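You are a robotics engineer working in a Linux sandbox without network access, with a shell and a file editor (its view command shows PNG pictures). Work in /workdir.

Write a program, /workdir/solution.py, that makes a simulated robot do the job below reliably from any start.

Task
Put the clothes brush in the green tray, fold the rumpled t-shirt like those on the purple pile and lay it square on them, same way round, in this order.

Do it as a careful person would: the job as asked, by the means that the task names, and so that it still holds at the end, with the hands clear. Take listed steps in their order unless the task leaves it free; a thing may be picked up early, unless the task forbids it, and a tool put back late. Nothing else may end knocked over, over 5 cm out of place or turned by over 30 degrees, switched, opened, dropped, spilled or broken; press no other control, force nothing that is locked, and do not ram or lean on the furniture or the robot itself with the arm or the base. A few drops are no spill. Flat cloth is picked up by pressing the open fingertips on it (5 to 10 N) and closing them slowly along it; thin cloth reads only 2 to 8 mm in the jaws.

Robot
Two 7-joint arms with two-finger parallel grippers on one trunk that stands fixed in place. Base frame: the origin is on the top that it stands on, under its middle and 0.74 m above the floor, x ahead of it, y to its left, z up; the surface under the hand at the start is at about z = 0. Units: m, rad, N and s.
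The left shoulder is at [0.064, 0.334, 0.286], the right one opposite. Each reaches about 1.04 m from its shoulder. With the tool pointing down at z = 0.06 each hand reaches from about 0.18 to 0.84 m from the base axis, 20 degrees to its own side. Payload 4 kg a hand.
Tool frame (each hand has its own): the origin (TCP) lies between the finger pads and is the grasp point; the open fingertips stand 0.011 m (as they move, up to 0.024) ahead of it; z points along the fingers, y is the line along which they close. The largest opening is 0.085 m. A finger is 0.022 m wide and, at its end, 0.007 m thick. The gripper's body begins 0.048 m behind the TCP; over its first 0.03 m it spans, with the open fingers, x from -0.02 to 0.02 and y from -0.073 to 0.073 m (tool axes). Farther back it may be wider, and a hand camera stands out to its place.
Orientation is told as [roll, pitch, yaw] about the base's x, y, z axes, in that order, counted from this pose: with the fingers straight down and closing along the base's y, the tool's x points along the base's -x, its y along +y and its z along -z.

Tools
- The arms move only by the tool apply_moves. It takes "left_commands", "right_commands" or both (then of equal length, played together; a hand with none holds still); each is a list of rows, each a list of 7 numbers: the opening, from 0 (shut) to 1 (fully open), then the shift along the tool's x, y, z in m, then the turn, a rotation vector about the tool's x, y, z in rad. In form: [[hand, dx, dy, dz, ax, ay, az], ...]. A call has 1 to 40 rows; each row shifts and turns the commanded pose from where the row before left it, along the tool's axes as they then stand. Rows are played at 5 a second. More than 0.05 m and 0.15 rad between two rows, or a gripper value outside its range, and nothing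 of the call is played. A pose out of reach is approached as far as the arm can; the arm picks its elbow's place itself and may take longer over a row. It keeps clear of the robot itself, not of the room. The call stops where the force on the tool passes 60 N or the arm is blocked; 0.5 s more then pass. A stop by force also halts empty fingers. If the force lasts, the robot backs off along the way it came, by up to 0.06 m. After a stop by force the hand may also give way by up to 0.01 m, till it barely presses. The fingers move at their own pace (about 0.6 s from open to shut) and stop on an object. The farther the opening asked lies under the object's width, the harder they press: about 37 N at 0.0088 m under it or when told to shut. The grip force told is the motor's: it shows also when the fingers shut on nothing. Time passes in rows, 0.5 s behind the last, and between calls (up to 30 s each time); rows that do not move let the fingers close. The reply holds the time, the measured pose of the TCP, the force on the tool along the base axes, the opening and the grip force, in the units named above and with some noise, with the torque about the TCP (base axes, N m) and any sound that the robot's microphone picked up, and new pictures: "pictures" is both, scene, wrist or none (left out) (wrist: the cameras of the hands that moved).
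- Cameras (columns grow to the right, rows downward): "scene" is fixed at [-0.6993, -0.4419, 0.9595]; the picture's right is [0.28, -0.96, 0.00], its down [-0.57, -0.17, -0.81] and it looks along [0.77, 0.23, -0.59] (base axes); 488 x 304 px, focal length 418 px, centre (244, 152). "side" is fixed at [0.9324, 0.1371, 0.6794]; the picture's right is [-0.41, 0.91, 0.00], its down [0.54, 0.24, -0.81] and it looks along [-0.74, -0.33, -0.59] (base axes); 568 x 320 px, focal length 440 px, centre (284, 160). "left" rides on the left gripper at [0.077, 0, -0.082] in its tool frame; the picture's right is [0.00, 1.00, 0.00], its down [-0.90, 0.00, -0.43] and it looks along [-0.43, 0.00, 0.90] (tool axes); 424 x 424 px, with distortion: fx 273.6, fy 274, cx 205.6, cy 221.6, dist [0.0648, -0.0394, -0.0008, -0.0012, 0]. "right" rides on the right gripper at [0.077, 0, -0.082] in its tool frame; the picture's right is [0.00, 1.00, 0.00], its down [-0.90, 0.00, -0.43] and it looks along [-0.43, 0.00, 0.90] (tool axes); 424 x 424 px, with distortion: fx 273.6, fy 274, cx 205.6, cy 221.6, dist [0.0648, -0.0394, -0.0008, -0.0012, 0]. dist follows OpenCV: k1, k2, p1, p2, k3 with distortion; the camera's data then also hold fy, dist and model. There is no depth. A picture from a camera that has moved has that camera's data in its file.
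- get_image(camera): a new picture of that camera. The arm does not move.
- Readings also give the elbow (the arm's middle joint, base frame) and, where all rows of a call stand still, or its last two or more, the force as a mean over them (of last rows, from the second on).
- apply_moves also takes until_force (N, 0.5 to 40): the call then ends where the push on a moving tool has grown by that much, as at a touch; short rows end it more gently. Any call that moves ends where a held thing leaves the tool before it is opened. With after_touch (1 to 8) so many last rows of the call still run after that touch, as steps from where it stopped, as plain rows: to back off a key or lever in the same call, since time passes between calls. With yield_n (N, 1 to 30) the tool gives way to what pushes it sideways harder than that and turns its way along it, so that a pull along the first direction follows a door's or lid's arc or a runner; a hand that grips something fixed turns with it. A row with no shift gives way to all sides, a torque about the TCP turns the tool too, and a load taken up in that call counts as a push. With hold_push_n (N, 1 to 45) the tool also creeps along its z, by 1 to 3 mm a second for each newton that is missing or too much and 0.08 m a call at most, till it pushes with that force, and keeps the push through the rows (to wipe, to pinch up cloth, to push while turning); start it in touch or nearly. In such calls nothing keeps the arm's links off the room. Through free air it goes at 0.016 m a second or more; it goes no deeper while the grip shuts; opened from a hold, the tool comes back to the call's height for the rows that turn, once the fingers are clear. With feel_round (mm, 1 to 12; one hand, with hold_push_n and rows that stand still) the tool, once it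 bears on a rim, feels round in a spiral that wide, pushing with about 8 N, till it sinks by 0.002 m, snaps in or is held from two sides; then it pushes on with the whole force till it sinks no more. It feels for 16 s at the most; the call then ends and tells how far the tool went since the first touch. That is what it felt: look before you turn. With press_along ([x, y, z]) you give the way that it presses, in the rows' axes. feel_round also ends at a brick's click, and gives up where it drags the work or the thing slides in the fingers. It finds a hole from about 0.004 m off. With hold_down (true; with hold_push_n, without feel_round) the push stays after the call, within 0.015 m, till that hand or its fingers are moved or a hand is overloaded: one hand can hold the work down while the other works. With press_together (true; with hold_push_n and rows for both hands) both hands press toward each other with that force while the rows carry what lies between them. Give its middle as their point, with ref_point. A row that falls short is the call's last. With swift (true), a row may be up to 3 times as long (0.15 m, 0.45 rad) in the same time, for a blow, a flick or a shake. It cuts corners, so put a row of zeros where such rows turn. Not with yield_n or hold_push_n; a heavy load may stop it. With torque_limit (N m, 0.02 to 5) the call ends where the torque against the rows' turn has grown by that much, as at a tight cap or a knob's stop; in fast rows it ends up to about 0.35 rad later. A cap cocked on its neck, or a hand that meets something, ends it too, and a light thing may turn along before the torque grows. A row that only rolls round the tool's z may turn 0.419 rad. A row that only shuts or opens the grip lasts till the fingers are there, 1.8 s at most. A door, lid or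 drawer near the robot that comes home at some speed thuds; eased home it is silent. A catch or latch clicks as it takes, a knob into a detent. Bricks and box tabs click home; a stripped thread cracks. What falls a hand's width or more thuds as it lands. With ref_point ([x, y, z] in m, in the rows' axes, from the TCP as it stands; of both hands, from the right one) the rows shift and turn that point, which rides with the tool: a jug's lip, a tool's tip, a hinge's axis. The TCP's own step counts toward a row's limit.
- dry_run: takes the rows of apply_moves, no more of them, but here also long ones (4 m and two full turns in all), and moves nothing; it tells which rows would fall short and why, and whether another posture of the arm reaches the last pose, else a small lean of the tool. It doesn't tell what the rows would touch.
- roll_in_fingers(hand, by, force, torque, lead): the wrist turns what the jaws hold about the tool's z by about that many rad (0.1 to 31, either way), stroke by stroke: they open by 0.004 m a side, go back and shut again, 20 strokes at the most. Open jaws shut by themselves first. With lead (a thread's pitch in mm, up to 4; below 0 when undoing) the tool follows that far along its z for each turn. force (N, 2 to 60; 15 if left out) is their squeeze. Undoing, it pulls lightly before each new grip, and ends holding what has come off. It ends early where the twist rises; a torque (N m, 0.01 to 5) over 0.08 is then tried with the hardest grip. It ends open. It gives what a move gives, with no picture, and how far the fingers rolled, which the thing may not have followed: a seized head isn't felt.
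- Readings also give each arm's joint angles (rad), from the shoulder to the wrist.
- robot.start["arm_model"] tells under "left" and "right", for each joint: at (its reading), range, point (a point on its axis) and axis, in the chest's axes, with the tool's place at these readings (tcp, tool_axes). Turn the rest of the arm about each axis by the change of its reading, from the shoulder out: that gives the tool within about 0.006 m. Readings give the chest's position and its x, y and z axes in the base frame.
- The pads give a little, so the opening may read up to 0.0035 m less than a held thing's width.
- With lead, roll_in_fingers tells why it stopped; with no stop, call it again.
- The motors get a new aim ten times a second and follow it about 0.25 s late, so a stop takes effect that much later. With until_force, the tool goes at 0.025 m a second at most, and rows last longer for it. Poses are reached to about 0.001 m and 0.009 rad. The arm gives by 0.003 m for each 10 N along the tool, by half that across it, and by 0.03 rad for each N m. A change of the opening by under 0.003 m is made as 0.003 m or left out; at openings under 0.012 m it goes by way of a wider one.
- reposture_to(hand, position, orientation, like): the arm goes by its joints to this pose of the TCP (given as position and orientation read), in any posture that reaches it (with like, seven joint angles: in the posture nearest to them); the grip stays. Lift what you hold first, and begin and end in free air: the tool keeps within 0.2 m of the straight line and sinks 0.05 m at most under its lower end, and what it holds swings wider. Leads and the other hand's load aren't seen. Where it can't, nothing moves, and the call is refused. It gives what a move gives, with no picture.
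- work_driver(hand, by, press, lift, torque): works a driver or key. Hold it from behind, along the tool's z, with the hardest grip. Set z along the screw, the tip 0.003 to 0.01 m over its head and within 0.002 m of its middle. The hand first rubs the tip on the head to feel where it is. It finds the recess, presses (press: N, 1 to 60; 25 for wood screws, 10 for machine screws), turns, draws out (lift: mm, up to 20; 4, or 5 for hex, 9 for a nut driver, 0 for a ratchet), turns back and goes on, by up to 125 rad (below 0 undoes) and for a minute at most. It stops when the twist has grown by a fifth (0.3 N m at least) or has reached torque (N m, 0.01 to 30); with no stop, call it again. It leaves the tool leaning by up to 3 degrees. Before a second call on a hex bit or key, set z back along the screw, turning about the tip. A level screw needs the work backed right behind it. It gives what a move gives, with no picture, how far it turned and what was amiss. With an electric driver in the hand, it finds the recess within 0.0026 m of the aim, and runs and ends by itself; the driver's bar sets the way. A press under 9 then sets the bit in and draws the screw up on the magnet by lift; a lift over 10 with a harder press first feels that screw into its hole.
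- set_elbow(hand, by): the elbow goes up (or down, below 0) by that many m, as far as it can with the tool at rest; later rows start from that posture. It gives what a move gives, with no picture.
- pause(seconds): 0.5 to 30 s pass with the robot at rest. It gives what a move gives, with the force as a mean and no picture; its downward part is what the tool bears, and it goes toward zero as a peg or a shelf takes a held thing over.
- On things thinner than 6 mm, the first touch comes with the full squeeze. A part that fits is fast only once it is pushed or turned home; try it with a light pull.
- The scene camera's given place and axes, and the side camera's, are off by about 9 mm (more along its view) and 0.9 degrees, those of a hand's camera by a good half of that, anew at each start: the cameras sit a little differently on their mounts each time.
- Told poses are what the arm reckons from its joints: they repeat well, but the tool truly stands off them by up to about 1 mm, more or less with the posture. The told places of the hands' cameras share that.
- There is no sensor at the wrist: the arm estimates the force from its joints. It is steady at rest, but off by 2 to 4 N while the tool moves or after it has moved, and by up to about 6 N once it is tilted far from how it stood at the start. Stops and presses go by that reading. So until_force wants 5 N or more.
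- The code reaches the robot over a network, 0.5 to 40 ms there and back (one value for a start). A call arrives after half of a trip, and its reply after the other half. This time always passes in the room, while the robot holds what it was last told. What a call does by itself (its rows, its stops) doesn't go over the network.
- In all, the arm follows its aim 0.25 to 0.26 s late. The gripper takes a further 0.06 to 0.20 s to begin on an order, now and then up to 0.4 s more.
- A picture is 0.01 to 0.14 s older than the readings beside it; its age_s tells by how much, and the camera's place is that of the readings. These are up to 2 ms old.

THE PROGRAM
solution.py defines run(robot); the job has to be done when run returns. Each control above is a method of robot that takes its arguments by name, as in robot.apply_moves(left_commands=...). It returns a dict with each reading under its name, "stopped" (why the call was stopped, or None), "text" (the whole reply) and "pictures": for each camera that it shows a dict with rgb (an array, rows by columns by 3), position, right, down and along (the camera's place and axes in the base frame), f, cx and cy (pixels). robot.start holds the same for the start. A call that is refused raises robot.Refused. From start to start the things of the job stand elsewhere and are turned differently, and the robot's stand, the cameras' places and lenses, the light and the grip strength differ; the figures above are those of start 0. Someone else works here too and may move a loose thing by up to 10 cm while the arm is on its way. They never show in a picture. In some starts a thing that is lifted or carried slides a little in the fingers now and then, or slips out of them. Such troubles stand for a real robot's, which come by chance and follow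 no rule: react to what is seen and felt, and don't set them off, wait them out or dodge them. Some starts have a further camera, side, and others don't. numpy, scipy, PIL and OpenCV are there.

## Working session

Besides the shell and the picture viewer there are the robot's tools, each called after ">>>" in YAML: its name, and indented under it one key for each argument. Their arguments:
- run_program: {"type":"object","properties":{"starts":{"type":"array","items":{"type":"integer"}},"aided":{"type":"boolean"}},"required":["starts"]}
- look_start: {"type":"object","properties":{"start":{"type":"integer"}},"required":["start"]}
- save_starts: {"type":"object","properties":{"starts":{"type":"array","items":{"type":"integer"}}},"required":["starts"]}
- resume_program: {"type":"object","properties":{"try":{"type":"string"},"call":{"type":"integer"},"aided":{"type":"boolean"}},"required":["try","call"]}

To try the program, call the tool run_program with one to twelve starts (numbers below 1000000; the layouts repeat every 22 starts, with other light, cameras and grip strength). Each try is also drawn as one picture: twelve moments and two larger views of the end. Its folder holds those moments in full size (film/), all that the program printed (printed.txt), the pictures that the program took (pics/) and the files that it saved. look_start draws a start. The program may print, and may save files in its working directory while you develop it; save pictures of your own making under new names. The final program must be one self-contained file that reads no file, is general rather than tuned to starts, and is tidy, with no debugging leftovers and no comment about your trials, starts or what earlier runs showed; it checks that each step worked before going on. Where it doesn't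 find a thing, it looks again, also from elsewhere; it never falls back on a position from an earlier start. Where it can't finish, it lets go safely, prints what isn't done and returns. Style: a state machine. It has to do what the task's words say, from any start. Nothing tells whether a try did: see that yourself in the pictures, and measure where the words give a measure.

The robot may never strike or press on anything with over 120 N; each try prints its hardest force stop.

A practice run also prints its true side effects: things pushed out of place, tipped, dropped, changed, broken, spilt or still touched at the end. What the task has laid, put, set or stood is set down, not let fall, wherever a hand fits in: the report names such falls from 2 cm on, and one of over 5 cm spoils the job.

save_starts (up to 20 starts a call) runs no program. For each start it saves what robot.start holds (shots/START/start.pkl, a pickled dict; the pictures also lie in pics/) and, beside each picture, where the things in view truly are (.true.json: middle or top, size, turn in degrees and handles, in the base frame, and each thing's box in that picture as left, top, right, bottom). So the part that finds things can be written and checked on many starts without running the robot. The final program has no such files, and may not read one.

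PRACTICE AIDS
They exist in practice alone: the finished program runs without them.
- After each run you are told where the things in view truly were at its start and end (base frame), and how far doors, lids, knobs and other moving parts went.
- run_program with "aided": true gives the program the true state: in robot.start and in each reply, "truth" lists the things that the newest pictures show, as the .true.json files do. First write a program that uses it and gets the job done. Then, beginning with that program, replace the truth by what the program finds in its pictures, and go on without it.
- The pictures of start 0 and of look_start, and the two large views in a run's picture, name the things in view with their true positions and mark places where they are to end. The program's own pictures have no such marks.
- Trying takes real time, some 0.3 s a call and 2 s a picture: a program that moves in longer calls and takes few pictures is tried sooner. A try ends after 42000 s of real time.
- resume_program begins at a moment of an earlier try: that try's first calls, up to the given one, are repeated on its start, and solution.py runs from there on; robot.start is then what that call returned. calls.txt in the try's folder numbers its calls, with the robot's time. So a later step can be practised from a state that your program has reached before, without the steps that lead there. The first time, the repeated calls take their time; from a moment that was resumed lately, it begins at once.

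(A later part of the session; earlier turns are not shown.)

```bash
cd /workdir && wc -l dev/src/*.py && cat dev/src/10_geometry.py dev/src/20_arms.py
```

```text
  167 dev/src/10_geometry.py
  271 dev/src/20_arms.py
  309 dev/src/30_sight.py
  226 dev/src/40_shirt.py
  115 dev/src/45_paths.py
   34 dev/src/48_brush.py
  314 dev/src/50_plans.py
  442 dev/src/60_job.py
 1878 total
"""Put the clothes brush in the green tray, then fold the t-shirt and lay it on its pile.

Points and directions on the table are complex numbers, x + iy in the base frame.
The job itself is the state machine `Job` at the end of this file.
"""
from dataclasses import dataclass, replace

import cv2
import numpy as np
from scipy import ndimage
from scipy.spatial.transform import Rotation, Slerp


class Setback(Exception):
    """A step did not work out; the job lets go, looks again and carries on."""


# ----------------------------------------------------------------------------- plane geometry

CELL = 0.004
CORNER = -0.5 - 1.1j
GRID = CORNER + CELL * (np.arange(400)[:, None] + 1j * np.arange(550))


def unit(z):
    return z / np.maximum(np.abs(z), 1e-9)


def dot(a, b):
    return (np.conj(a) * b).real


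def cross(a, b):
    """Positive where b points to the left of a."""
    return (np.conj(a) * b).imag


def mirror(z, point, along):
    return point + along ** 2 * np.conj(z - point)


def off_segment(z, a, b):
    share = np.clip(dot(b - a, z - a) / np.maximum(np.abs(b - a) ** 2, 1e-9), 0, 1)
    return np.abs(z - a - share * (b - a))


def ramp(value, good, bad):
    """A cost that is 0 up to `good` and passes 1 at `bad`."""
    return np.clip((value - good) / (bad - good), 0, None) ** 2


def xyz(z, height):
    return np.stack(np.broadcast_arrays(np.real(z), np.imag(z), height), -1)


def flat(position):
    return position[..., 0] + 1j * position[..., 1]


def cell(z):
    index = (np.asarray(z) - CORNER) / CELL + (0.5 + 0.5j)
    return (np.clip(index.real, 0, GRID.shape[0] - 1).astype(int),
            np.clip(index.imag, 0, GRID.shape[1] - 1).astype(int))


def at(field, z):
    return field[cell(z)]


def between_cells(field, z):
    index = (z - CORNER) / CELL
    return ndimage.map_coordinates(field, [index.real, index.imag], order=1, mode="nearest")


def outside(mask):
    """Signed distance to the mask's edge, negative within it."""
    def depth(region):
        steps = cv2.distanceTransform(region.astype(np.uint8), cv2.DIST_L2, cv2.DIST_MASK_PRECISE)
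        return np.clip(steps - 0.5, 0, 500) * CELL
    return depth(~mask) - depth(mask)


def drawn(polygon):
    """The cells whose centres lie in the polygon."""
    index = (polygon - CORNER) / CELL
    low = np.maximum(np.floor([index.real.min(), index.imag.min()]), 0).astype(int)
    high = np.maximum(np.ceil([index.real.max(), index.imag.max()]) + 1, 0).astype(int)
    window = slice(low[0], high[0]), slice(low[1], high[1])
    spokes = polygon[:, None, None] - GRID[window]
    mask = np.zeros(GRID.shape, bool)
    mask[window] = np.abs(np.angle(np.roll(spokes, -1, 0) * np.conj(spokes)).sum(0)) > np.pi
    return mask


def opened(mask, radius):
    return outside(outside(mask) < -radius) < radius


def closed(mask, radius):
    return ~opened(~mask, radius)


def area(mask):
    return mask.sum() * CELL ** 2


def patches(mask, least):
    """The connected parts of a mask that have at least this area, largest first."""
    labels, _ = ndimage.label(mask)
    sizes = np.bincount(labels.ravel())[1:] * CELL ** 2
    return [labels == k + 1 for k in np.argsort(-sizes) if sizes[k] >= least]


def border(mask):
    contours, _ = cv2.findContours(mask.astype(np.uint8), cv2.RETR_EXTERNAL, cv2.CHAIN_APPROX_NONE)
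    contour = max(contours, key=len)[:, 0]
    return GRID[contour[:, 1], contour[:, 0]]


def hull(points):
    """The convex hull, anticlockwise."""
    return points[cv2.convexHull(np.float32(xyz(points, 0)[:, :2]), returnPoints=False)[:, 0]]


def spaced(polygon, count):
    """So many points, evenly spread round a closed polygon."""
    ring = np.append(polygon, polygon[0])
    way = np.append(0, np.cumsum(np.abs(np.diff(ring))))
    return np.interp(np.arange(count) * way[-1] / count, way, ring)


@dataclass
class Box:
    """A rectangle on the table; `along` is the unit direction of its length."""
    centre: complex
    along: complex
    length: float
    width: float

    @classmethod
    def around(cls, mask):
        centre, size, degrees = cv2.minAreaRect(np.float32(xyz(GRID[mask], 0)[:, :2]))
        along = np.exp(1j * np.radians(degrees + (0 if size[0] > size[1] else 90)))
        return cls(complex(*centre), along, max(size) + CELL / 2, min(size) + CELL / 2)

    def corners(self, margin=0.0):
        ends, sides = np.array([1, 1, -1, -1]), np.array([-1j, 1j, 1j, -1j])
        return self.centre + self.along * (ends * (self.length / 2 + margin) + sides * (self.width / 2 + margin))

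    def mask(self, margin=0.0):
        return drawn(self.corners(margin))


def minimise(cost, guesses, spread, keep=6, rounds=16, trials=48):
    """Refine the best guesses (rows of parameters) by a shrinking random search."""
    rng = np.random.default_rng(0)
    best = guesses[np.argsort(cost(guesses))[:keep]]
    for scale in np.geomspace(1, 0.06, rounds):
        steps = rng.normal(size=(len(best), trials, len(spread))) * scale * np.asarray(spread)
        steps[:, 0] = 0
        tried = best[:, None] + steps
        costs = cost(tried.reshape(-1, len(spread))).reshape(len(best), trials)
        best = tried[np.arange(len(best)), costs.argmin(1)]
    costs = costs.min(1)
    return best[costs.argmin()], costs.min()


# ----------------------------------------------------------------------------- the arms

HANDS = ("left", "right")
OTHER = {"left": "right", "right": "left"}
SIDE = {"left": 1, "right": -1}
BASE = {"left": 0.06 + 0.33j, "right": 0.06 - 0.33j}
JOINT_SIGNS = {"left": np.array([-1, 1, 1, 1, 1, 1, 1]), "right": np.array([1, 1, -1, 1, -1, 1, -1])}
SHOULDER_HEIGHT, UPPER_ARM, FOREARM, WRIST_TO_TCP = 0.2857, 0.4208, 0.3143, 0.3095
FULL_OPENING, FINGER_WIDTH = 0.085, 0.022
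CAMERA_IN_TOOL = np.array([0.077, 0, -0.082])
CAMERA_PITCH = 0.446
HALF_TURN = np.diag([-1.0, -1, 1])
POINTING_DOWN = np.diag([-1.0, 1, -1])
# Balls that cover the wrist, the gripper and its camera (tool frame), and the mast: x, y, z, radius.
HAND_BALLS = np.array([[0, 0, -0.24, 0.048], [0, 0, -0.17, 0.045], [-0.01, 0, -0.11, 0.046],
                       [0.055, 0.022, -0.155, 0.025], [0.055, -0.022, -0.155, 0.025], [0.08, 0, -0.095, 0.027],
                       [0, 0.04, -0.06, 0.03], [0, -0.04, -0.06, 0.03],
                       [0, 0.025, 0.005, 0.014], [0, -0.025, 0.005, 0.014]])
FINGER_BALLS = 2  # the last ones
MAST_BALLS = np.linspace([0, 0, 0.02, 0.052], [-0.15, 0, 0.9, 0.035], 14)


def turn_about(axis, angle):
    """Rotation matrices about x (0), y (1) or z (2)."""
    matrix = np.zeros(np.shape(angle) + (3, 3))
    i, j = (axis + 1) % 3, (axis + 2) % 3
    matrix[..., axis, axis] = 1
    matrix[..., i, i] = matrix[..., j, j] = np.cos(angle)
    matrix[..., j, i] = np.sin(angle)
    matrix[..., i, j] = -np.sin(angle)
    return matrix


def tool_axes(yaw, lean=0j):
    """Fingers down with the camera towards `yaw`, then tipped towards `lean` by its length."""
    towards = np.angle(lean)
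    return (turn_about(2, towards) @ turn_about(1, -np.abs(lean)) @ turn_about(2, yaw - towards)
            @ HALF_TURN @ POINTING_DOWN)


def angles_between(axes, other_axes):
    return np.arccos(np.clip(((axes * other_axes).sum((-1, -2)) - 1) / 2, -1, 1))


def forward(hand, joints):
    """Elbow, wrist, TCP and tool axes at these joint angles."""
    q = np.moveaxis(joints, -1, 0)
    axes = turn_about(2, q[0]) @ turn_about(1, q[1])
    elbow = xyz(BASE[hand], SHOULDER_HEIGHT) + UPPER_ARM * axes[..., 2]
    axes = axes @ turn_about(2, q[2]) @ turn_about(1, q[3])
    wrist = elbow + FOREARM * axes[..., 2]
    axes = axes @ turn_about(2, q[4]) @ turn_about(1, q[5]) @ turn_about(2, q[6]) @ HALF_TURN
    return elbow, wrist, wrist + WRIST_TO_TCP * axes[..., 2], axes


def posture(hand, position, axes):
    """Joint angles for a pose with the elbow up, and their strain: over 1 is out of reach."""
    wrist = position - WRIST_TO_TCP * axes[..., 2] - xyz(BASE[hand], SHOULDER_HEIGHT)
    reach = np.linalg.norm(wrist, axis=-1)
    swing = np.angle(flat(wrist))
    bend = np.arccos(np.clip((reach ** 2 - UPPER_ARM ** 2 - FOREARM ** 2) / (2 * UPPER_ARM * FOREARM), -1, 1))
    lift = (np.arctan2(np.abs(flat(wrist)), wrist[..., 2])
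            - np.arctan2(FOREARM * np.sin(bend), UPPER_ARM + FOREARM * np.cos(bend)))
    rest = turn_about(1, -lift - bend) @ turn_about(2, -swing) @ axes @ HALF_TURN
    twist = np.arctan2(rest[..., 1, 2], rest[..., 0, 2])
    nod = np.arccos(np.clip(rest[..., 2, 2], -1, 1))
    roll = np.arctan2(rest[..., 2, 1], -rest[..., 2, 0])
    strain = (ramp(reach, 0.70, 0.729) + ramp(reach, 0.29, 0.255) + ramp(np.abs(flat(wrist)), 0.1, 0.04)
              + ramp(np.abs(swing), 1.9, 2.6) + ramp(np.abs(twist), 1.0, 2.0) + ramp(nod, 1.78, 1.98)
              + ramp(nod, 0.45, 0.15) + ramp(np.abs(roll), 2.1, 2.8) + ramp(lift, -0.15, -0.6))
    return np.stack([swing, lift, 0 * swing, bend, twist, nod, roll], -1), strain


def lean_table():
    """The outward lean of the tool that an arm needs, by distance and height in centimetres."""
    distance, height, lean = np.meshgrid(np.arange(56) / 50, np.arange(41) / 50, np.linspace(-0.9, 1.5, 41),
                                         indexing="ij")
    _, strain = posture("left", xyz(BASE["left"] + distance, height), tool_axes(0.0, lean + 0j))
    best = lean[0, 0][(lean ** 2 + 2 * strain).argmin(-1)]
    return ndimage.gaussian_filter(best, 0.8, mode="nearest")


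LEAN_TABLE = lean_table()


def easy_lean(hand, point, height):
    outward = point - BASE[hand]
    return unit(outward) * ndimage.map_coordinates(LEAN_TABLE, [np.abs(outward) * 50, height * 50], order=1,
                                                   mode="nearest")


def through(keys, steps):
    """Rows that run evenly from each key row to the next, in so many steps for each."""
    keys = np.array(keys, float)
    return np.vstack([keys[:1]] + [np.linspace(a, b, n + 1)[1:] for a, b, n in zip(keys[:-1], keys[1:], steps)])


def body(hand, joints, slack=0.0):
    """Balls that cover an arm. `slack` allows for the elbow, whose place the arm picks itself."""
    elbow, wrist, tcp, axes = forward(hand, joints)
    shoulder = xyz(BASE[hand], SHOULDER_HEIGHT) + 0 * elbow
    play = slack * np.sin(joints[..., 3] / 2)
    links = [(shoulder * [1, 1, share], 0.05) for share in (0.1, 0.4, 0.7, 1)]
    links += [(shoulder + share * (elbow - shoulder), 0.052 + share * play) for share in (0.2, 0.4, 0.6, 0.8, 1)]
    links += [(wrist + share * (elbow - wrist), 0.05 + share * play) for share in (0.75, 0.5, 0.25, 0)]
    links += [(tcp + axes @ ball[:3], ball[3]) for ball in HAND_BALLS]
    return np.stack([np.concatenate([centre, (radius + 0 * play)[..., None]], -1) for centre, radius in links], -2)


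def gap_between(balls, other_balls):
    a, b = np.float32(balls[..., :, None, :]), np.float32(other_balls[..., None, :, :])
    squares = sum((a[..., k] - b[..., k]) ** 2 for k in range(3))
    return (np.sqrt(squares) - a[..., 3] - b[..., 3]).min((-1, -2))


def parked(hand):
    """A pose above the arm's own base, off to its side."""
    outward = np.exp(1j * SIDE[hand])
    return xyz(BASE[hand] + 0.3 * outward, 0.46), tool_axes(np.angle(outward), 0.35 * outward)


class Arms:
    """Plays paths of absolute poses, and keeps the arms off each other and off the site."""

    ELBOW_SLACK = 0.04

    def __init__(self, robot, site):
        self.robot, self.site, self.reply = robot, site, robot.start
        self.pose = {hand: self.measured(hand) for hand in HANDS}
        self.opening = {hand: self.width(hand) for hand in HANDS}

    def measured(self, hand):
        axes = Rotation.from_euler("xyz", self.reply[hand + "_orientation"]).as_matrix() @ POINTING_DOWN
        return np.array(self.reply[hand + "_position"]), axes

    def joints(self, hand):
        return np.array(self.reply[hand + "_joint angles"]) * JOINT_SIGNS[hand]

    def width(self, hand):
        return self.reply[hand + "_grip_width"]

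    def holds(self, hand):
        """Whether the fingers were told to shut and have something between them."""
        return self.opening[hand] < 0.027 and self.width(hand) > self.opening[hand] + 0.001

    def play(self, paths, opening=None, **options):
        """Follow {hand: (positions, axes)} with {hand: a width, or one for each row}; tell why it stopped."""
        count = len(next(iter(paths.values()))[0])
        for first in range(0, count, 40):
            commands = {}
            for hand, (positions, axes) in paths.items():
                widths = np.broadcast_to((opening or {}).get(hand, self.opening[hand]), count)
                rows = commands[hand + "_commands"] = []
                for k in range(first, min(first + 40, count)):
                    position, frame = self.pose[hand]
                    rows.append([min(float(widths[k]) / FULL_OPENING, 1.0),
                                 *(frame.T @ (positions[k] - position)).tolist(),
                                 *Rotation.from_matrix(frame.T @ axes[k]).as_rotvec().tolist()])
                    self.pose[hand], self.opening[hand] = (positions[k], axes[k]), widths[k]
            missed = self.send(commands, options)
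            if self.reply["stopped"]:
                return self.reply["stopped"]
            if missed > 0.025:
                return "a pose was out of reach"
        return None

    def send(self, commands, options):
        """Make one call, and return how far the hands ended from their aims."""
        try:
            self.reply = self.robot.apply_moves(**commands, **options)
        except self.robot.Refused as refusal:
            self.pose = {hand: self.measured(hand) for hand in HANDS}
            raise Setback(f"a move was refused ({refusal})") from refusal
        return self.note_misses()

    def note_misses(self):
        worst = 0.0
        for hand in HANDS:
            position, axes = self.measured(hand)
            missed = np.linalg.norm(position - self.pose[hand][0])
            if missed > 0.008 or angles_between(axes, self.pose[hand][1]) > 0.04 or self.reply["stopped"]:
                self.pose[hand] = position, axes
            worst = max(worst, missed)
        return worst

    def follow(self, paths, opening=None, **options):
        """Like play, but a stop is a setback."""
        stopped = self.play(paths, opening, **options)
        if stopped:
            raise Setback(stopped)

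    def straight(self, shifts, step=0.04, rows=1):
        """Paths that shift the hands by {hand: vector} without turning them."""
        rows = int(max([rows] + [np.ceil(np.linalg.norm(shift) / step) for shift in shifts.values()]))
        return {hand: (self.pose[hand][0] + np.arange(1, rows + 1)[:, None] / rows * np.asarray(shift),
                       [self.pose[hand][1]] * rows) for hand, shift in shifts.items()}

    def set_fingers(self, hands, width):
        self.follow(self.straight(dict.fromkeys(hands, np.zeros(3))), dict.fromkeys(hands, width))

    def trace(self, paths, step, **options):
        """Run from where the hands are through {hand: (positions, axes)}, by at most `step` a row."""
        swift = step > 0.045
        paths = {hand: [np.concatenate([[now], later]) for now, later in zip(self.pose[hand], path)]
                 for hand, path in paths.items()}
        effort = np.max([np.hypot(np.linalg.norm(np.diff(positions, axis=0), axis=1) / step,
                                  angles_between(axes[1:], axes[:-1]) / (0.25 if swift else 0.135))
                         for positions, axes in paths.values()], 0)
        effort = np.append(0, np.cumsum(effort + 1e-6))
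        moments = np.linspace(0, effort[-1], int(np.ceil(effort[-1])) + 1)[1:]
        self.follow({hand: (np.stack([np.interp(moments, effort, column) for column in positions.T], -1),
                            Slerp(effort, Rotation.from_matrix(axes))(moments).as_matrix())
                     for hand, (positions, axes) in paths.items()}, swift=swift, **options)

    def rise(self, hands, height=0.16):
        """Take the hands straight up to this height."""
        shifts = {hand: [0, 0, height - self.pose[hand][0][2]] for hand in hands
                  if self.pose[hand][0][2] < height - 0.01}
        if shifts:
            self.play(self.straight(shifts))

    def travel(self, goals, opening=FULL_OPENING):
        """Go through free air to {hand: (position, axes)}; a hand without a goal parks. Empty hands open."""
        rests = {hand: posture(hand, *parked(hand))[0] for hand in HANDS}
        ends = {hand: posture(hand, *goals[hand])[0] if hand in goals else rests[hand] for hand in HANDS}
        routes = []
        for first, second in OTHER.items():
            last = [(second, ends[second]), (first, ends[first])]
            routes += [last, [(first, rests[first])] + last, [(first, rests[first]), (second, rests[second])] + last]
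        room, route = max(((self.room_on_the_way(route), route) for route in routes),
                          key=lambda entry: min(entry[0], 0.03) - 0.002 * len(entry[1]))
        if room < 0:
            raise Setback("there is no free way for the arms")
        for hand, joints in route:
            self.swing(hand, joints)
        exact = {hand: ([position], [axes]) for hand, (position, axes) in goals.items()}
        if exact:
            self.follow(exact, {hand: opening for hand in goals if not self.holds(hand)})

    def room_on_the_way(self, route):
        """The least room that the arms have if their joints move evenly, one arm at a time."""
        joints, room = {hand: self.joints(hand) for hand in HANDS}, np.inf
        for hand, end in route:
            path, joints[hand] = np.linspace(joints[hand], end, 16), end
            balls = body(hand, path)
            gaps = np.min([gap_between(balls, body(OTHER[hand], joints[OTHER[hand]])), self.site.gap(balls),
                           forward(hand, path)[2][:, 2] - 0.07], 0)
            room = min(room, gaps[1:].min() - min(gaps[0] - 0.005, 0))
        return room

    def swing(self, hand, end):
        """Take one arm to a posture by its joints, in legs that are nearly straight."""
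        start = self.joints(hand)
        if np.abs(end - start).max() < 0.05:
            return
        way = forward(hand, np.linspace(start, end, 9))[2]
        bow = np.linalg.norm(way - np.linspace(way[0], way[-1], 9), axis=1).max()
        for joints in np.linspace(start, end, int(np.sqrt(bow / 0.14)) + 2)[1:]:
            position, axes = forward(hand, joints)[2:]
            try:
                self.reply = self.robot.reposture_to(
                    hand=hand, position=position.tolist(), like=(joints * JOINT_SIGNS[hand]).tolist(),
                    orientation=Rotation.from_matrix(axes @ POINTING_DOWN.T).as_euler("xyz").tolist())
            except self.robot.Refused:
                steps = int(np.abs(joints - self.joints(hand)).sum() / 0.1) + 2
                self.follow({hand: forward(hand, np.linspace(self.joints(hand), joints, steps)[1:])[2:]}, swift=True)
                continue
            self.pose[hand] = position, axes
            if self.note_misses() > 0.025 or self.reply["stopped"]:
                raise Setback(self.reply["stopped"] or "a posture was not reached")
```

```bash
cd /workdir && cat dev/src/30_sight.py
```

```text
# ----------------------------------------------------------------------------- seeing

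UNSEEN, TABLE, FLOOR, PURPLE, GREEN, WOOD, ELSE = range(7)
WOODEN = (WOOD, FLOOR)  # pale wood has the colour of the floor
PILE_HEIGHT, TRAY_HEIGHT, BRUSH_HEIGHT, FURNITURE_HEIGHT = 0.062, 0.025, 0.034, 0.13
PILE_LENGTH, PILE_WIDTH, TRAY_LENGTH, TRAY_WIDTH = 0.229, 0.189, 0.212, 0.132
# A folded shirt from above, collar towards +x.
PILE_OUTLINE = np.array([-0.11, -0.107 - 0.083j, 0.09 - 0.09j, 0.109 - 0.049j, 0.098, 0.109 + 0.049j, 0.09 + 0.09j,
                         -0.107 + 0.083j])
FREE_ROWS = 250  # the fingers cover the hand cameras' pictures below this row


def colours(rgb):
    """Warmth, greenness and brightness; the first two do not depend on the exposure."""
    red, green, blue = np.moveaxis(cv2.GaussianBlur(np.float32(rgb), (0, 0), 1.0) + 4, -1, 0)
    return np.log(red / blue), np.log(green * green / (red * blue)), (red + green + blue) / 3


def table_colour(pictures):
    """Warmth and greenness of the table, the least warm of the large bright surfaces."""
    warmth, greenness, brightness = np.concatenate([colours(p["rgb"][:FREE_ROWS]) for p in pictures], 1)
    bright = (brightness > 0.6 * np.percentile(brightness, 90)) & (np.abs(greenness) < 0.4) & (warmth > -0.3)
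    table = bright & (np.abs(warmth - np.percentile(warmth[bright], 10)) < 0.08)
    return np.median(warmth[table]), np.median(greenness[table])


class View:
    """A hand camera's picture, with each pixel sorted by what it shows."""

    def __init__(self, picture, robot_balls, finger_width, white, squint=0j):
        self.picture, self.position = picture, np.asarray(picture["position"])
        axes = np.array([picture["right"], picture["down"], picture["along"]])
        self.axes = Rotation.from_rotvec([squint.imag, squint.real, 0]).as_matrix().T @ axes
        warmth, greenness, brightness = colours(picture["rgb"])
        warmth, greenness = warmth - white[0], greenness - white[1]
        neutral = (np.abs(warmth) < 0.2) & (np.abs(greenness) < 0.2)
        self.light = brightness / (np.percentile(brightness[neutral], 90) if neutral.any() else 128)
        self.labels = np.select(
            [neutral & (self.light > 0.35),
             (greenness < -0.55) & (np.abs(warmth) < 0.45),
             greenness > 0.7,
             (warmth > 0.25) & (warmth < 0.76) & (np.abs(greenness - 0.1) < 0.2) & (self.light > 0.25),
             (warmth > 0.7) & (greenness > -0.1) & (self.light > 0.35)],
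            [TABLE, PURPLE, GREEN, FLOOR, WOOD], ELSE).astype(np.uint8)
        self.hide_robot(robot_balls, finger_width)

    def hide_robot(self, balls, finger_width):
        self.labels[-14:] = UNSEEN
        if finger_width > 0.08:
            self.labels[FREE_ROWS:, :118] = self.labels[FREE_ROWS:, 292:] = UNSEEN
        else:
            self.labels[FREE_ROWS - 10:] = UNSEEN
        for first, second in zip(balls[:-1], balls[1:]):
            for ball in np.linspace(first, second, 4) if np.linalg.norm(first - second) < 0.13 else [first]:
                offset = self.axes @ (ball[:3] - self.position)
                if offset[2] > 0.08 and np.hypot(*offset[:2]) < 1.3 * offset[2]:
                    radius = self.picture["f"] * (ball[3] + 0.008) * np.linalg.norm(offset) / offset[2] ** 2
                    cv2.circle(self.labels, [int(v) for v in self.pixels(ball[:3])], int(radius), UNSEEN, -1)

    def pixels(self, positions):
        offset = (positions - self.position) @ self.axes.T
        x, y = np.clip(np.moveaxis(offset[..., :2] / np.maximum(offset[..., 2:], 1e-3), -1, 0), -1.3, 1.3)
        k1, k2, p1, p2, k3 = self.picture.get("dist", np.zeros(5))
        r2 = x * x + y * y
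        gain = 1 + r2 * (k1 + r2 * (k2 + r2 * k3))
        x, y = x * gain + 2 * p1 * x * y + p2 * (r2 + 2 * x * x), y * gain + p1 * (r2 + 2 * y * y) + 2 * p2 * x * y
        return (np.float32(x * self.picture["f"] + self.picture["cx"]),
                np.float32(y * self.picture.get("fy", self.picture["f"]) + self.picture["cy"]))

    def from_above(self, height=0.0, image=None):
        """The labels (or another image of the picture's size) on the grid, at this height."""
        blend = cv2.INTER_NEAREST if image is None else cv2.INTER_LINEAR
        return cv2.remap(self.labels if image is None else image, *self.pixels(xyz(GRID, height)), blend)

    def shadow(self, box, height):
        """The cells that a box of this height covers or hides."""
        eye = flat(self.position)
        top = eye + (box.corners(0.012) - eye) * self.position[2] / (self.position[2] - height)
        return drawn(hull(np.append(box.corners(0.012), top)))


def merged(views, height=0.0):
    """Labels on the grid, each from the first view that sees the cell."""
    labels = np.zeros(GRID.shape, np.uint8)
    for view in views:
        labels = np.where(labels == UNSEEN, view.from_above(height), labels)
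    return labels


def solid(mask, gap=0.014):
    """A mask with its print, holes and specks removed."""
    return opened(ndimage.binary_fill_holes(closed(ndimage.binary_opening(mask), gap)), 0.004)


def squint_between(first, second):
    """A camera's error of aim, from two views straight down from one point with different yaw."""
    common = (np.abs(GRID - flat(first.position)) < 0.36)
    images = []
    for view in (first, second):
        common &= outside(view.from_above() == UNSEEN) > 0.04
        light = np.log(view.light)
        images.append(view.from_above(image=light - cv2.GaussianBlur(light, (0, 0), 8)))
    try:
        match, warp = cv2.findTransformECC(images[1], images[0], np.eye(2, 3, dtype=np.float32),
                                           cv2.MOTION_TRANSLATION, (3, 60, 1e-5), np.uint8(common), 5)
    except cv2.error:
        return 0j
    shift = CELL * complex(warp[1, 2], warp[0, 2])
    squint = shift / (first.position[2] * (flat(second.axes[0]) - flat(first.axes[0])))
    return squint if match > 0.6 and abs(squint) < 0.035 else 0j


def camera_pose(point, height, yaw, pitch=0.0):
    """The tool's pose that puts its camera there, looking down with the picture's top towards `yaw`."""
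    axes = tool_axes(yaw, (CAMERA_PITCH + pitch) * np.exp(1j * np.asarray(yaw)))
    return xyz(point, height) - axes @ CAMERA_IN_TOOL, axes


class Eyes:
    """Takes the hand cameras to where they see what is asked for."""

    def __init__(self, robot, arms):
        self.robot, self.arms = robot, arms
        self.white, self.squint = {}, dict.fromkeys(HANDS, 0j)

    def shoot(self, hand):
        balls = np.vstack([body(hand, self.arms.joints(hand))[:9], body(OTHER[hand], self.arms.joints(OTHER[hand])),
                           MAST_BALLS])
        return self.robot.get_image(camera=hand)["pictures"][hand], balls, self.arms.width(hand)

    def view(self, hand):
        return View(*self.shoot(hand), self.white[hand], self.squint[hand])

    def survey(self, distance=0.3):
        """Views all round both arms. The first two also tell each camera's colours and aim."""
        shots = {hand: [] for hand in HANDS}
        for swings, yaw in (((0.2, 0.2), 0.55), ((0.2, 0.2), -0.55), ((1.1, -0.4), 0), ((1.1, -1.1), 0),
                            ((-0.4, 1.1), 0), ((-1.1, 1.1), 0)):
            goals = {}
            for hand, swing, side in zip(HANDS, swings, (1, -1)):
                goals[hand] = camera_pose(BASE[hand] + distance * np.exp(1j * side * swing), 0.64,
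                                          side * (swing + yaw))
            self.arms.travel(goals)
            for hand in HANDS:
                shots[hand].append(self.shoot(hand))
        for hand in HANDS:
            self.white[hand] = table_colour([shot[0] for shot in shots[hand]])
            self.squint[hand] = squint_between(*[View(*shot, self.white[hand]) for shot in shots[hand][:2]])
        return [View(*shot, self.white[hand], self.squint[hand]) for hand in HANDS for shot in shots[hand]]

    def look(self, points, height=0.66, unlike=()):
        """One view that shows as many of the points as can be, from elsewhere than the views `unlike`."""
        points = np.atleast_1d(points)
        points = points[::len(points) // 80 + 1]
        distance, swing, yaw, pitch = (values.ravel() for values in np.meshgrid(
            np.arange(0.18, 0.8, 0.05), np.arange(-1.5, 1.55, 0.15), [-0.5, 0, 0.5], [-0.15, 0, 0.2]))
        options = []
        for hand in HANDS:
            eye = BASE[hand] + distance * np.exp(1j * swing)
            positions, axes = camera_pose(eye, height, swing + yaw, pitch)
            joints, strain = posture(hand, positions, axes)
            rays = (xyz(points, 0) - xyz(eye, height)[:, None]) @ axes @ turn_about(1, -CAMERA_PITCH)
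            up, side = rays[..., 0] / rays[..., 2], np.abs(rays[..., 1] / rays[..., 2])
            missed = np.minimum(ramp(up, 0.55, 0.8) + ramp(up, 0.08, -0.1) + ramp(side, 0.5, 0.74), 1).mean(1)
            behind = np.minimum(ramp(off_segment(BASE[OTHER[hand]], eye[:, None], points), 0.12, 0.05), 1).mean(1)
            cost = 6 * (missed + behind) + 2 * strain + np.abs(points.mean() - eye) / height
            for view in unlike:
                cost += 3 * (np.abs(flat(view.position) - eye) < 0.12)
            balls = body(hand, joints, Arms.ELBOW_SLACK)
            room = np.minimum(self.arms.site.gap(balls),
                              gap_between(balls, body(OTHER[hand], posture(OTHER[hand], *parked(OTHER[hand]))[0])))
            best = np.argmin(cost + 99 * (room < 0.04))
            options.append((cost[best] + 4 * self.arms.holds(hand), hand, positions[best], axes[best]))
        _, hand, position, axes = min(options, key=lambda option: option[0])
        self.arms.travel({hand: (position, axes)})
        return self.view(hand)


def fit_outline(outline, mask, unseen, near, search, along=0j):
    """Where, near a point, the points of an outline lie best on a mask's edge: centre, direction and misfit.

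    If `along` is given, the direction is roughly that.
    """
    distance, seen = outside(mask), outside(unseen) > 0.012

    def misfit(params):
        place, turn = params[:, :1] + 1j * params[:, 1:2], np.exp(1j * params[:, 2:])
        edge, inner = (place + turn * outline * scale for scale in (1, 0.6))
        return (np.where(at(seen, edge), np.minimum(np.abs(between_cells(distance, edge)), 0.014), 0.012).mean(1)
                + 0.03 * (at(seen, inner) & ~at(mask, inner)).mean(1)
                + 0.004 * abs(along) * ramp(np.abs(np.angle(turn[:, 0] * np.conj(along))), 0.6, 1.2))

    guesses = np.random.default_rng(0).uniform(-1, 1, (3000, 3)) * [search, search, np.pi] + [near.real, near.imag, 0]
    (x, y, angle), cost = minimise(misfit, guesses, [0.012, 0.012, 0.12], keep=8)
    return complex(x, y), np.exp(1j * angle), cost


def find_tray(views, within):
    """The green tray's rim, or None."""
    labels = merged(views, TRAY_HEIGHT - 0.004)
    rim = Box(0j, 1, TRAY_LENGTH, TRAY_WIDTH)
    for patch in patches(solid(labels == GREEN, 0.03) & within, 0.015):
        centre, along, misfit = fit_outline(spaced(rim.corners(), 48), patch, labels == UNSEEN, GRID[patch].mean(), 0.03)
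        if misfit < 0.006:
            return replace(rim, centre=centre, along=along)
    return None


def find_brush(views, within, height):
    """The brush's wooden back, taken to be at this height; or None."""
    labels = merged(views, height)
    for patch in patches(opened(closed(np.isin(labels, WOODEN), 0.004), 0.004) & within, 0.0015):
        box = Box.around(patch)
        if 0.115 < box.length < 0.19 and box.width < 0.075 and np.mean(labels[patch] == WOOD) > 0.15:
            return box
    return None


def print_on(pile, labels):
    """The middle of the print that shows on the pile, or None."""
    emblem = pile.mask(-0.018) & np.isin(labels, (TABLE, ELSE))
    return GRID[emblem].mean() if area(emblem) > 3e-4 else None


def find_pile(views, near, search=0.12):
    """The pile near a point, with `along` towards its collar, and how ill the outline fits."""
    top, foot = merged(views, PILE_HEIGHT - 0.012), merged(views, 0.01)
    gap = 0.025 if area((top == WOOD) & (np.abs(GRID - near) < 0.12)) > 0.002 else 0.008
    purple = solid(np.isin(top, (PURPLE, WOOD)), gap) & solid(np.isin(foot, (PURPLE, WOOD, UNSEEN)), gap)
    outline = spaced(PILE_OUTLINE, 48)
    centre, along, misfit = fit_outline(outline, purple, top == UNSEEN, near, search)
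    emblem = print_on(Box(centre, along, PILE_WIDTH, PILE_WIDTH), top)
    if emblem is not None and abs(centre - emblem) > 0.012:
        centre, along, misfit = fit_outline(outline, purple, top == UNSEEN, centre, 0.03, unit(centre - emblem))
    return Box(centre, along, PILE_LENGTH, PILE_WIDTH), misfit


def pick_out_pile(views, within):
    """Of the purple things in view, the one that is squared up or has the brush on it; or None."""
    top, options = merged(views, PILE_HEIGHT), [(0.01, None)]
    for patch in patches(opened(solid(np.isin(top, (PURPLE, WOOD)) & within), 0.03), 0.02):
        if area(patch & (top == PURPLE)) > 0.012:
            near = GRID[patch].mean()
            pile, misfit = find_pile(sorted(views, key=lambda view: abs(flat(view.position) - near)), near, 0.2)
            options.append((misfit - 0.006 * (area(pile.mask() & (top == WOOD)) > 0.002), pile))
    return min(options, key=lambda option: option[0])[1]


class Site:
    """The table top and what stands on it."""

    def __init__(self):
        self.surface = np.zeros(GRID.shape, bool)
        self.furniture, self.tall = np.zeros(GRID.shape), np.ones(GRID.shape)  # distances from them
        self.obstacles = [(self.furniture, FURNITURE_HEIGHT)]
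        self.pile = self.tray = self.clear = self.room = self.ease = None

    def chart(self, views):
        """Find the table top, and the furniture on and around it. What stands beyond the table may be tall."""
        labels = np.array([view.from_above() for view in views])
        seen = (labels != UNSEEN).sum(0)

        def mostly(*kinds):
            return np.isin(labels, kinds).sum(0) > 0.5 * seen

        things = solid(np.isin(labels, (PURPLE, GREEN)).sum(0) > 0.25 * seen, 0.035)
        robot = np.min([np.abs(GRID - point) for point in (0, *BASE.values())], 0) < 0.1
        tops = patches(opened(closed(mostly(TABLE) | things | robot, 0.015), 0.03), 0.2)
        bare = opened(mostly(TABLE), 0.015) & (tops[0] if tops else False)
        if area(bare) < 0.1:
            raise Setback("the table was not found")
        extent = drawn(hull(GRID[bare]))
        self.surface = tops[0] & extent
        self.furniture = outside(opened(~self.surface & ~(mostly(FLOOR, TABLE) & ~extent), 0.008))
        own_space = np.min([np.abs(GRID - base) for base in BASE.values()], 0) < 0.39
        self.tall = outside((outside(extent) > 0.06) & (self.furniture < 0.1) & ~own_space)
        self.obstacles = [(self.furniture, FURNITURE_HEIGHT), (self.tall, 2.0)]

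    def within(self, margin=0.03):
        return outside(self.surface) < margin

    def arrange(self, pile, tray):
        """Note where the pile and the tray stand, and so where cloth may lie and hands may work."""
        self.pile, self.tray = pile, tray
        off_pile, off_tray, edge = outside(pile.mask(0.006)), outside(tray.mask()), -outside(self.surface)
        self.obstacles[2:] = [(off_pile, PILE_HEIGHT), (off_tray, BRUSH_HEIGHT + 0.004)]
        self.clear = np.min([self.furniture, off_pile, off_tray,
                             *(np.abs(GRID - point) - 0.055 for point in (0, *BASE.values()))], 0)
        self.room = np.minimum(self.clear, edge + 0.015)
        cramped = (ramp(self.furniture, 0.11, 0.06) + ramp(off_pile, 0.06, 0.025) + ramp(off_tray, 0.05, 0.02)
                   + ramp(edge, 0.045, 0.015))
        self.ease = {}
        for hand, base in BASE.items():
            reach = np.abs(GRID - base)
            self.ease[hand] = np.minimum(9, cramped + ramp(reach, 0.66, 0.85) + ramp(reach, 0.28, 0.16)
                                         + ramp(off_segment(0, base, GRID), 0.18, 0.115)
                                         + ramp(off_segment(BASE[OTHER[hand]], base, GRID), 0.2, 0.13))

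    def gap(self, balls):
        """The least room between an arm and the site, the mast or its own fixed column."""
        own = gap_between(balls[..., -len(HAND_BALLS):, :], balls[..., :4, :]) - 0.04
        balls = balls[..., 4:, :]
        cells, heights = cell(flat(balls)), balls[..., 2]
        gaps = np.min([np.hypot(np.maximum(distance[cells], 0), np.maximum(heights - height, 0))
                       for distance, height in self.obstacles], 0) - balls[..., 3]
        table = (heights - balls[..., 3])[..., :-FINGER_BALLS]
        return np.min([gaps.min(-1), table.min(-1), gap_between(balls, MAST_BALLS) - 0.01, own], 0)
```

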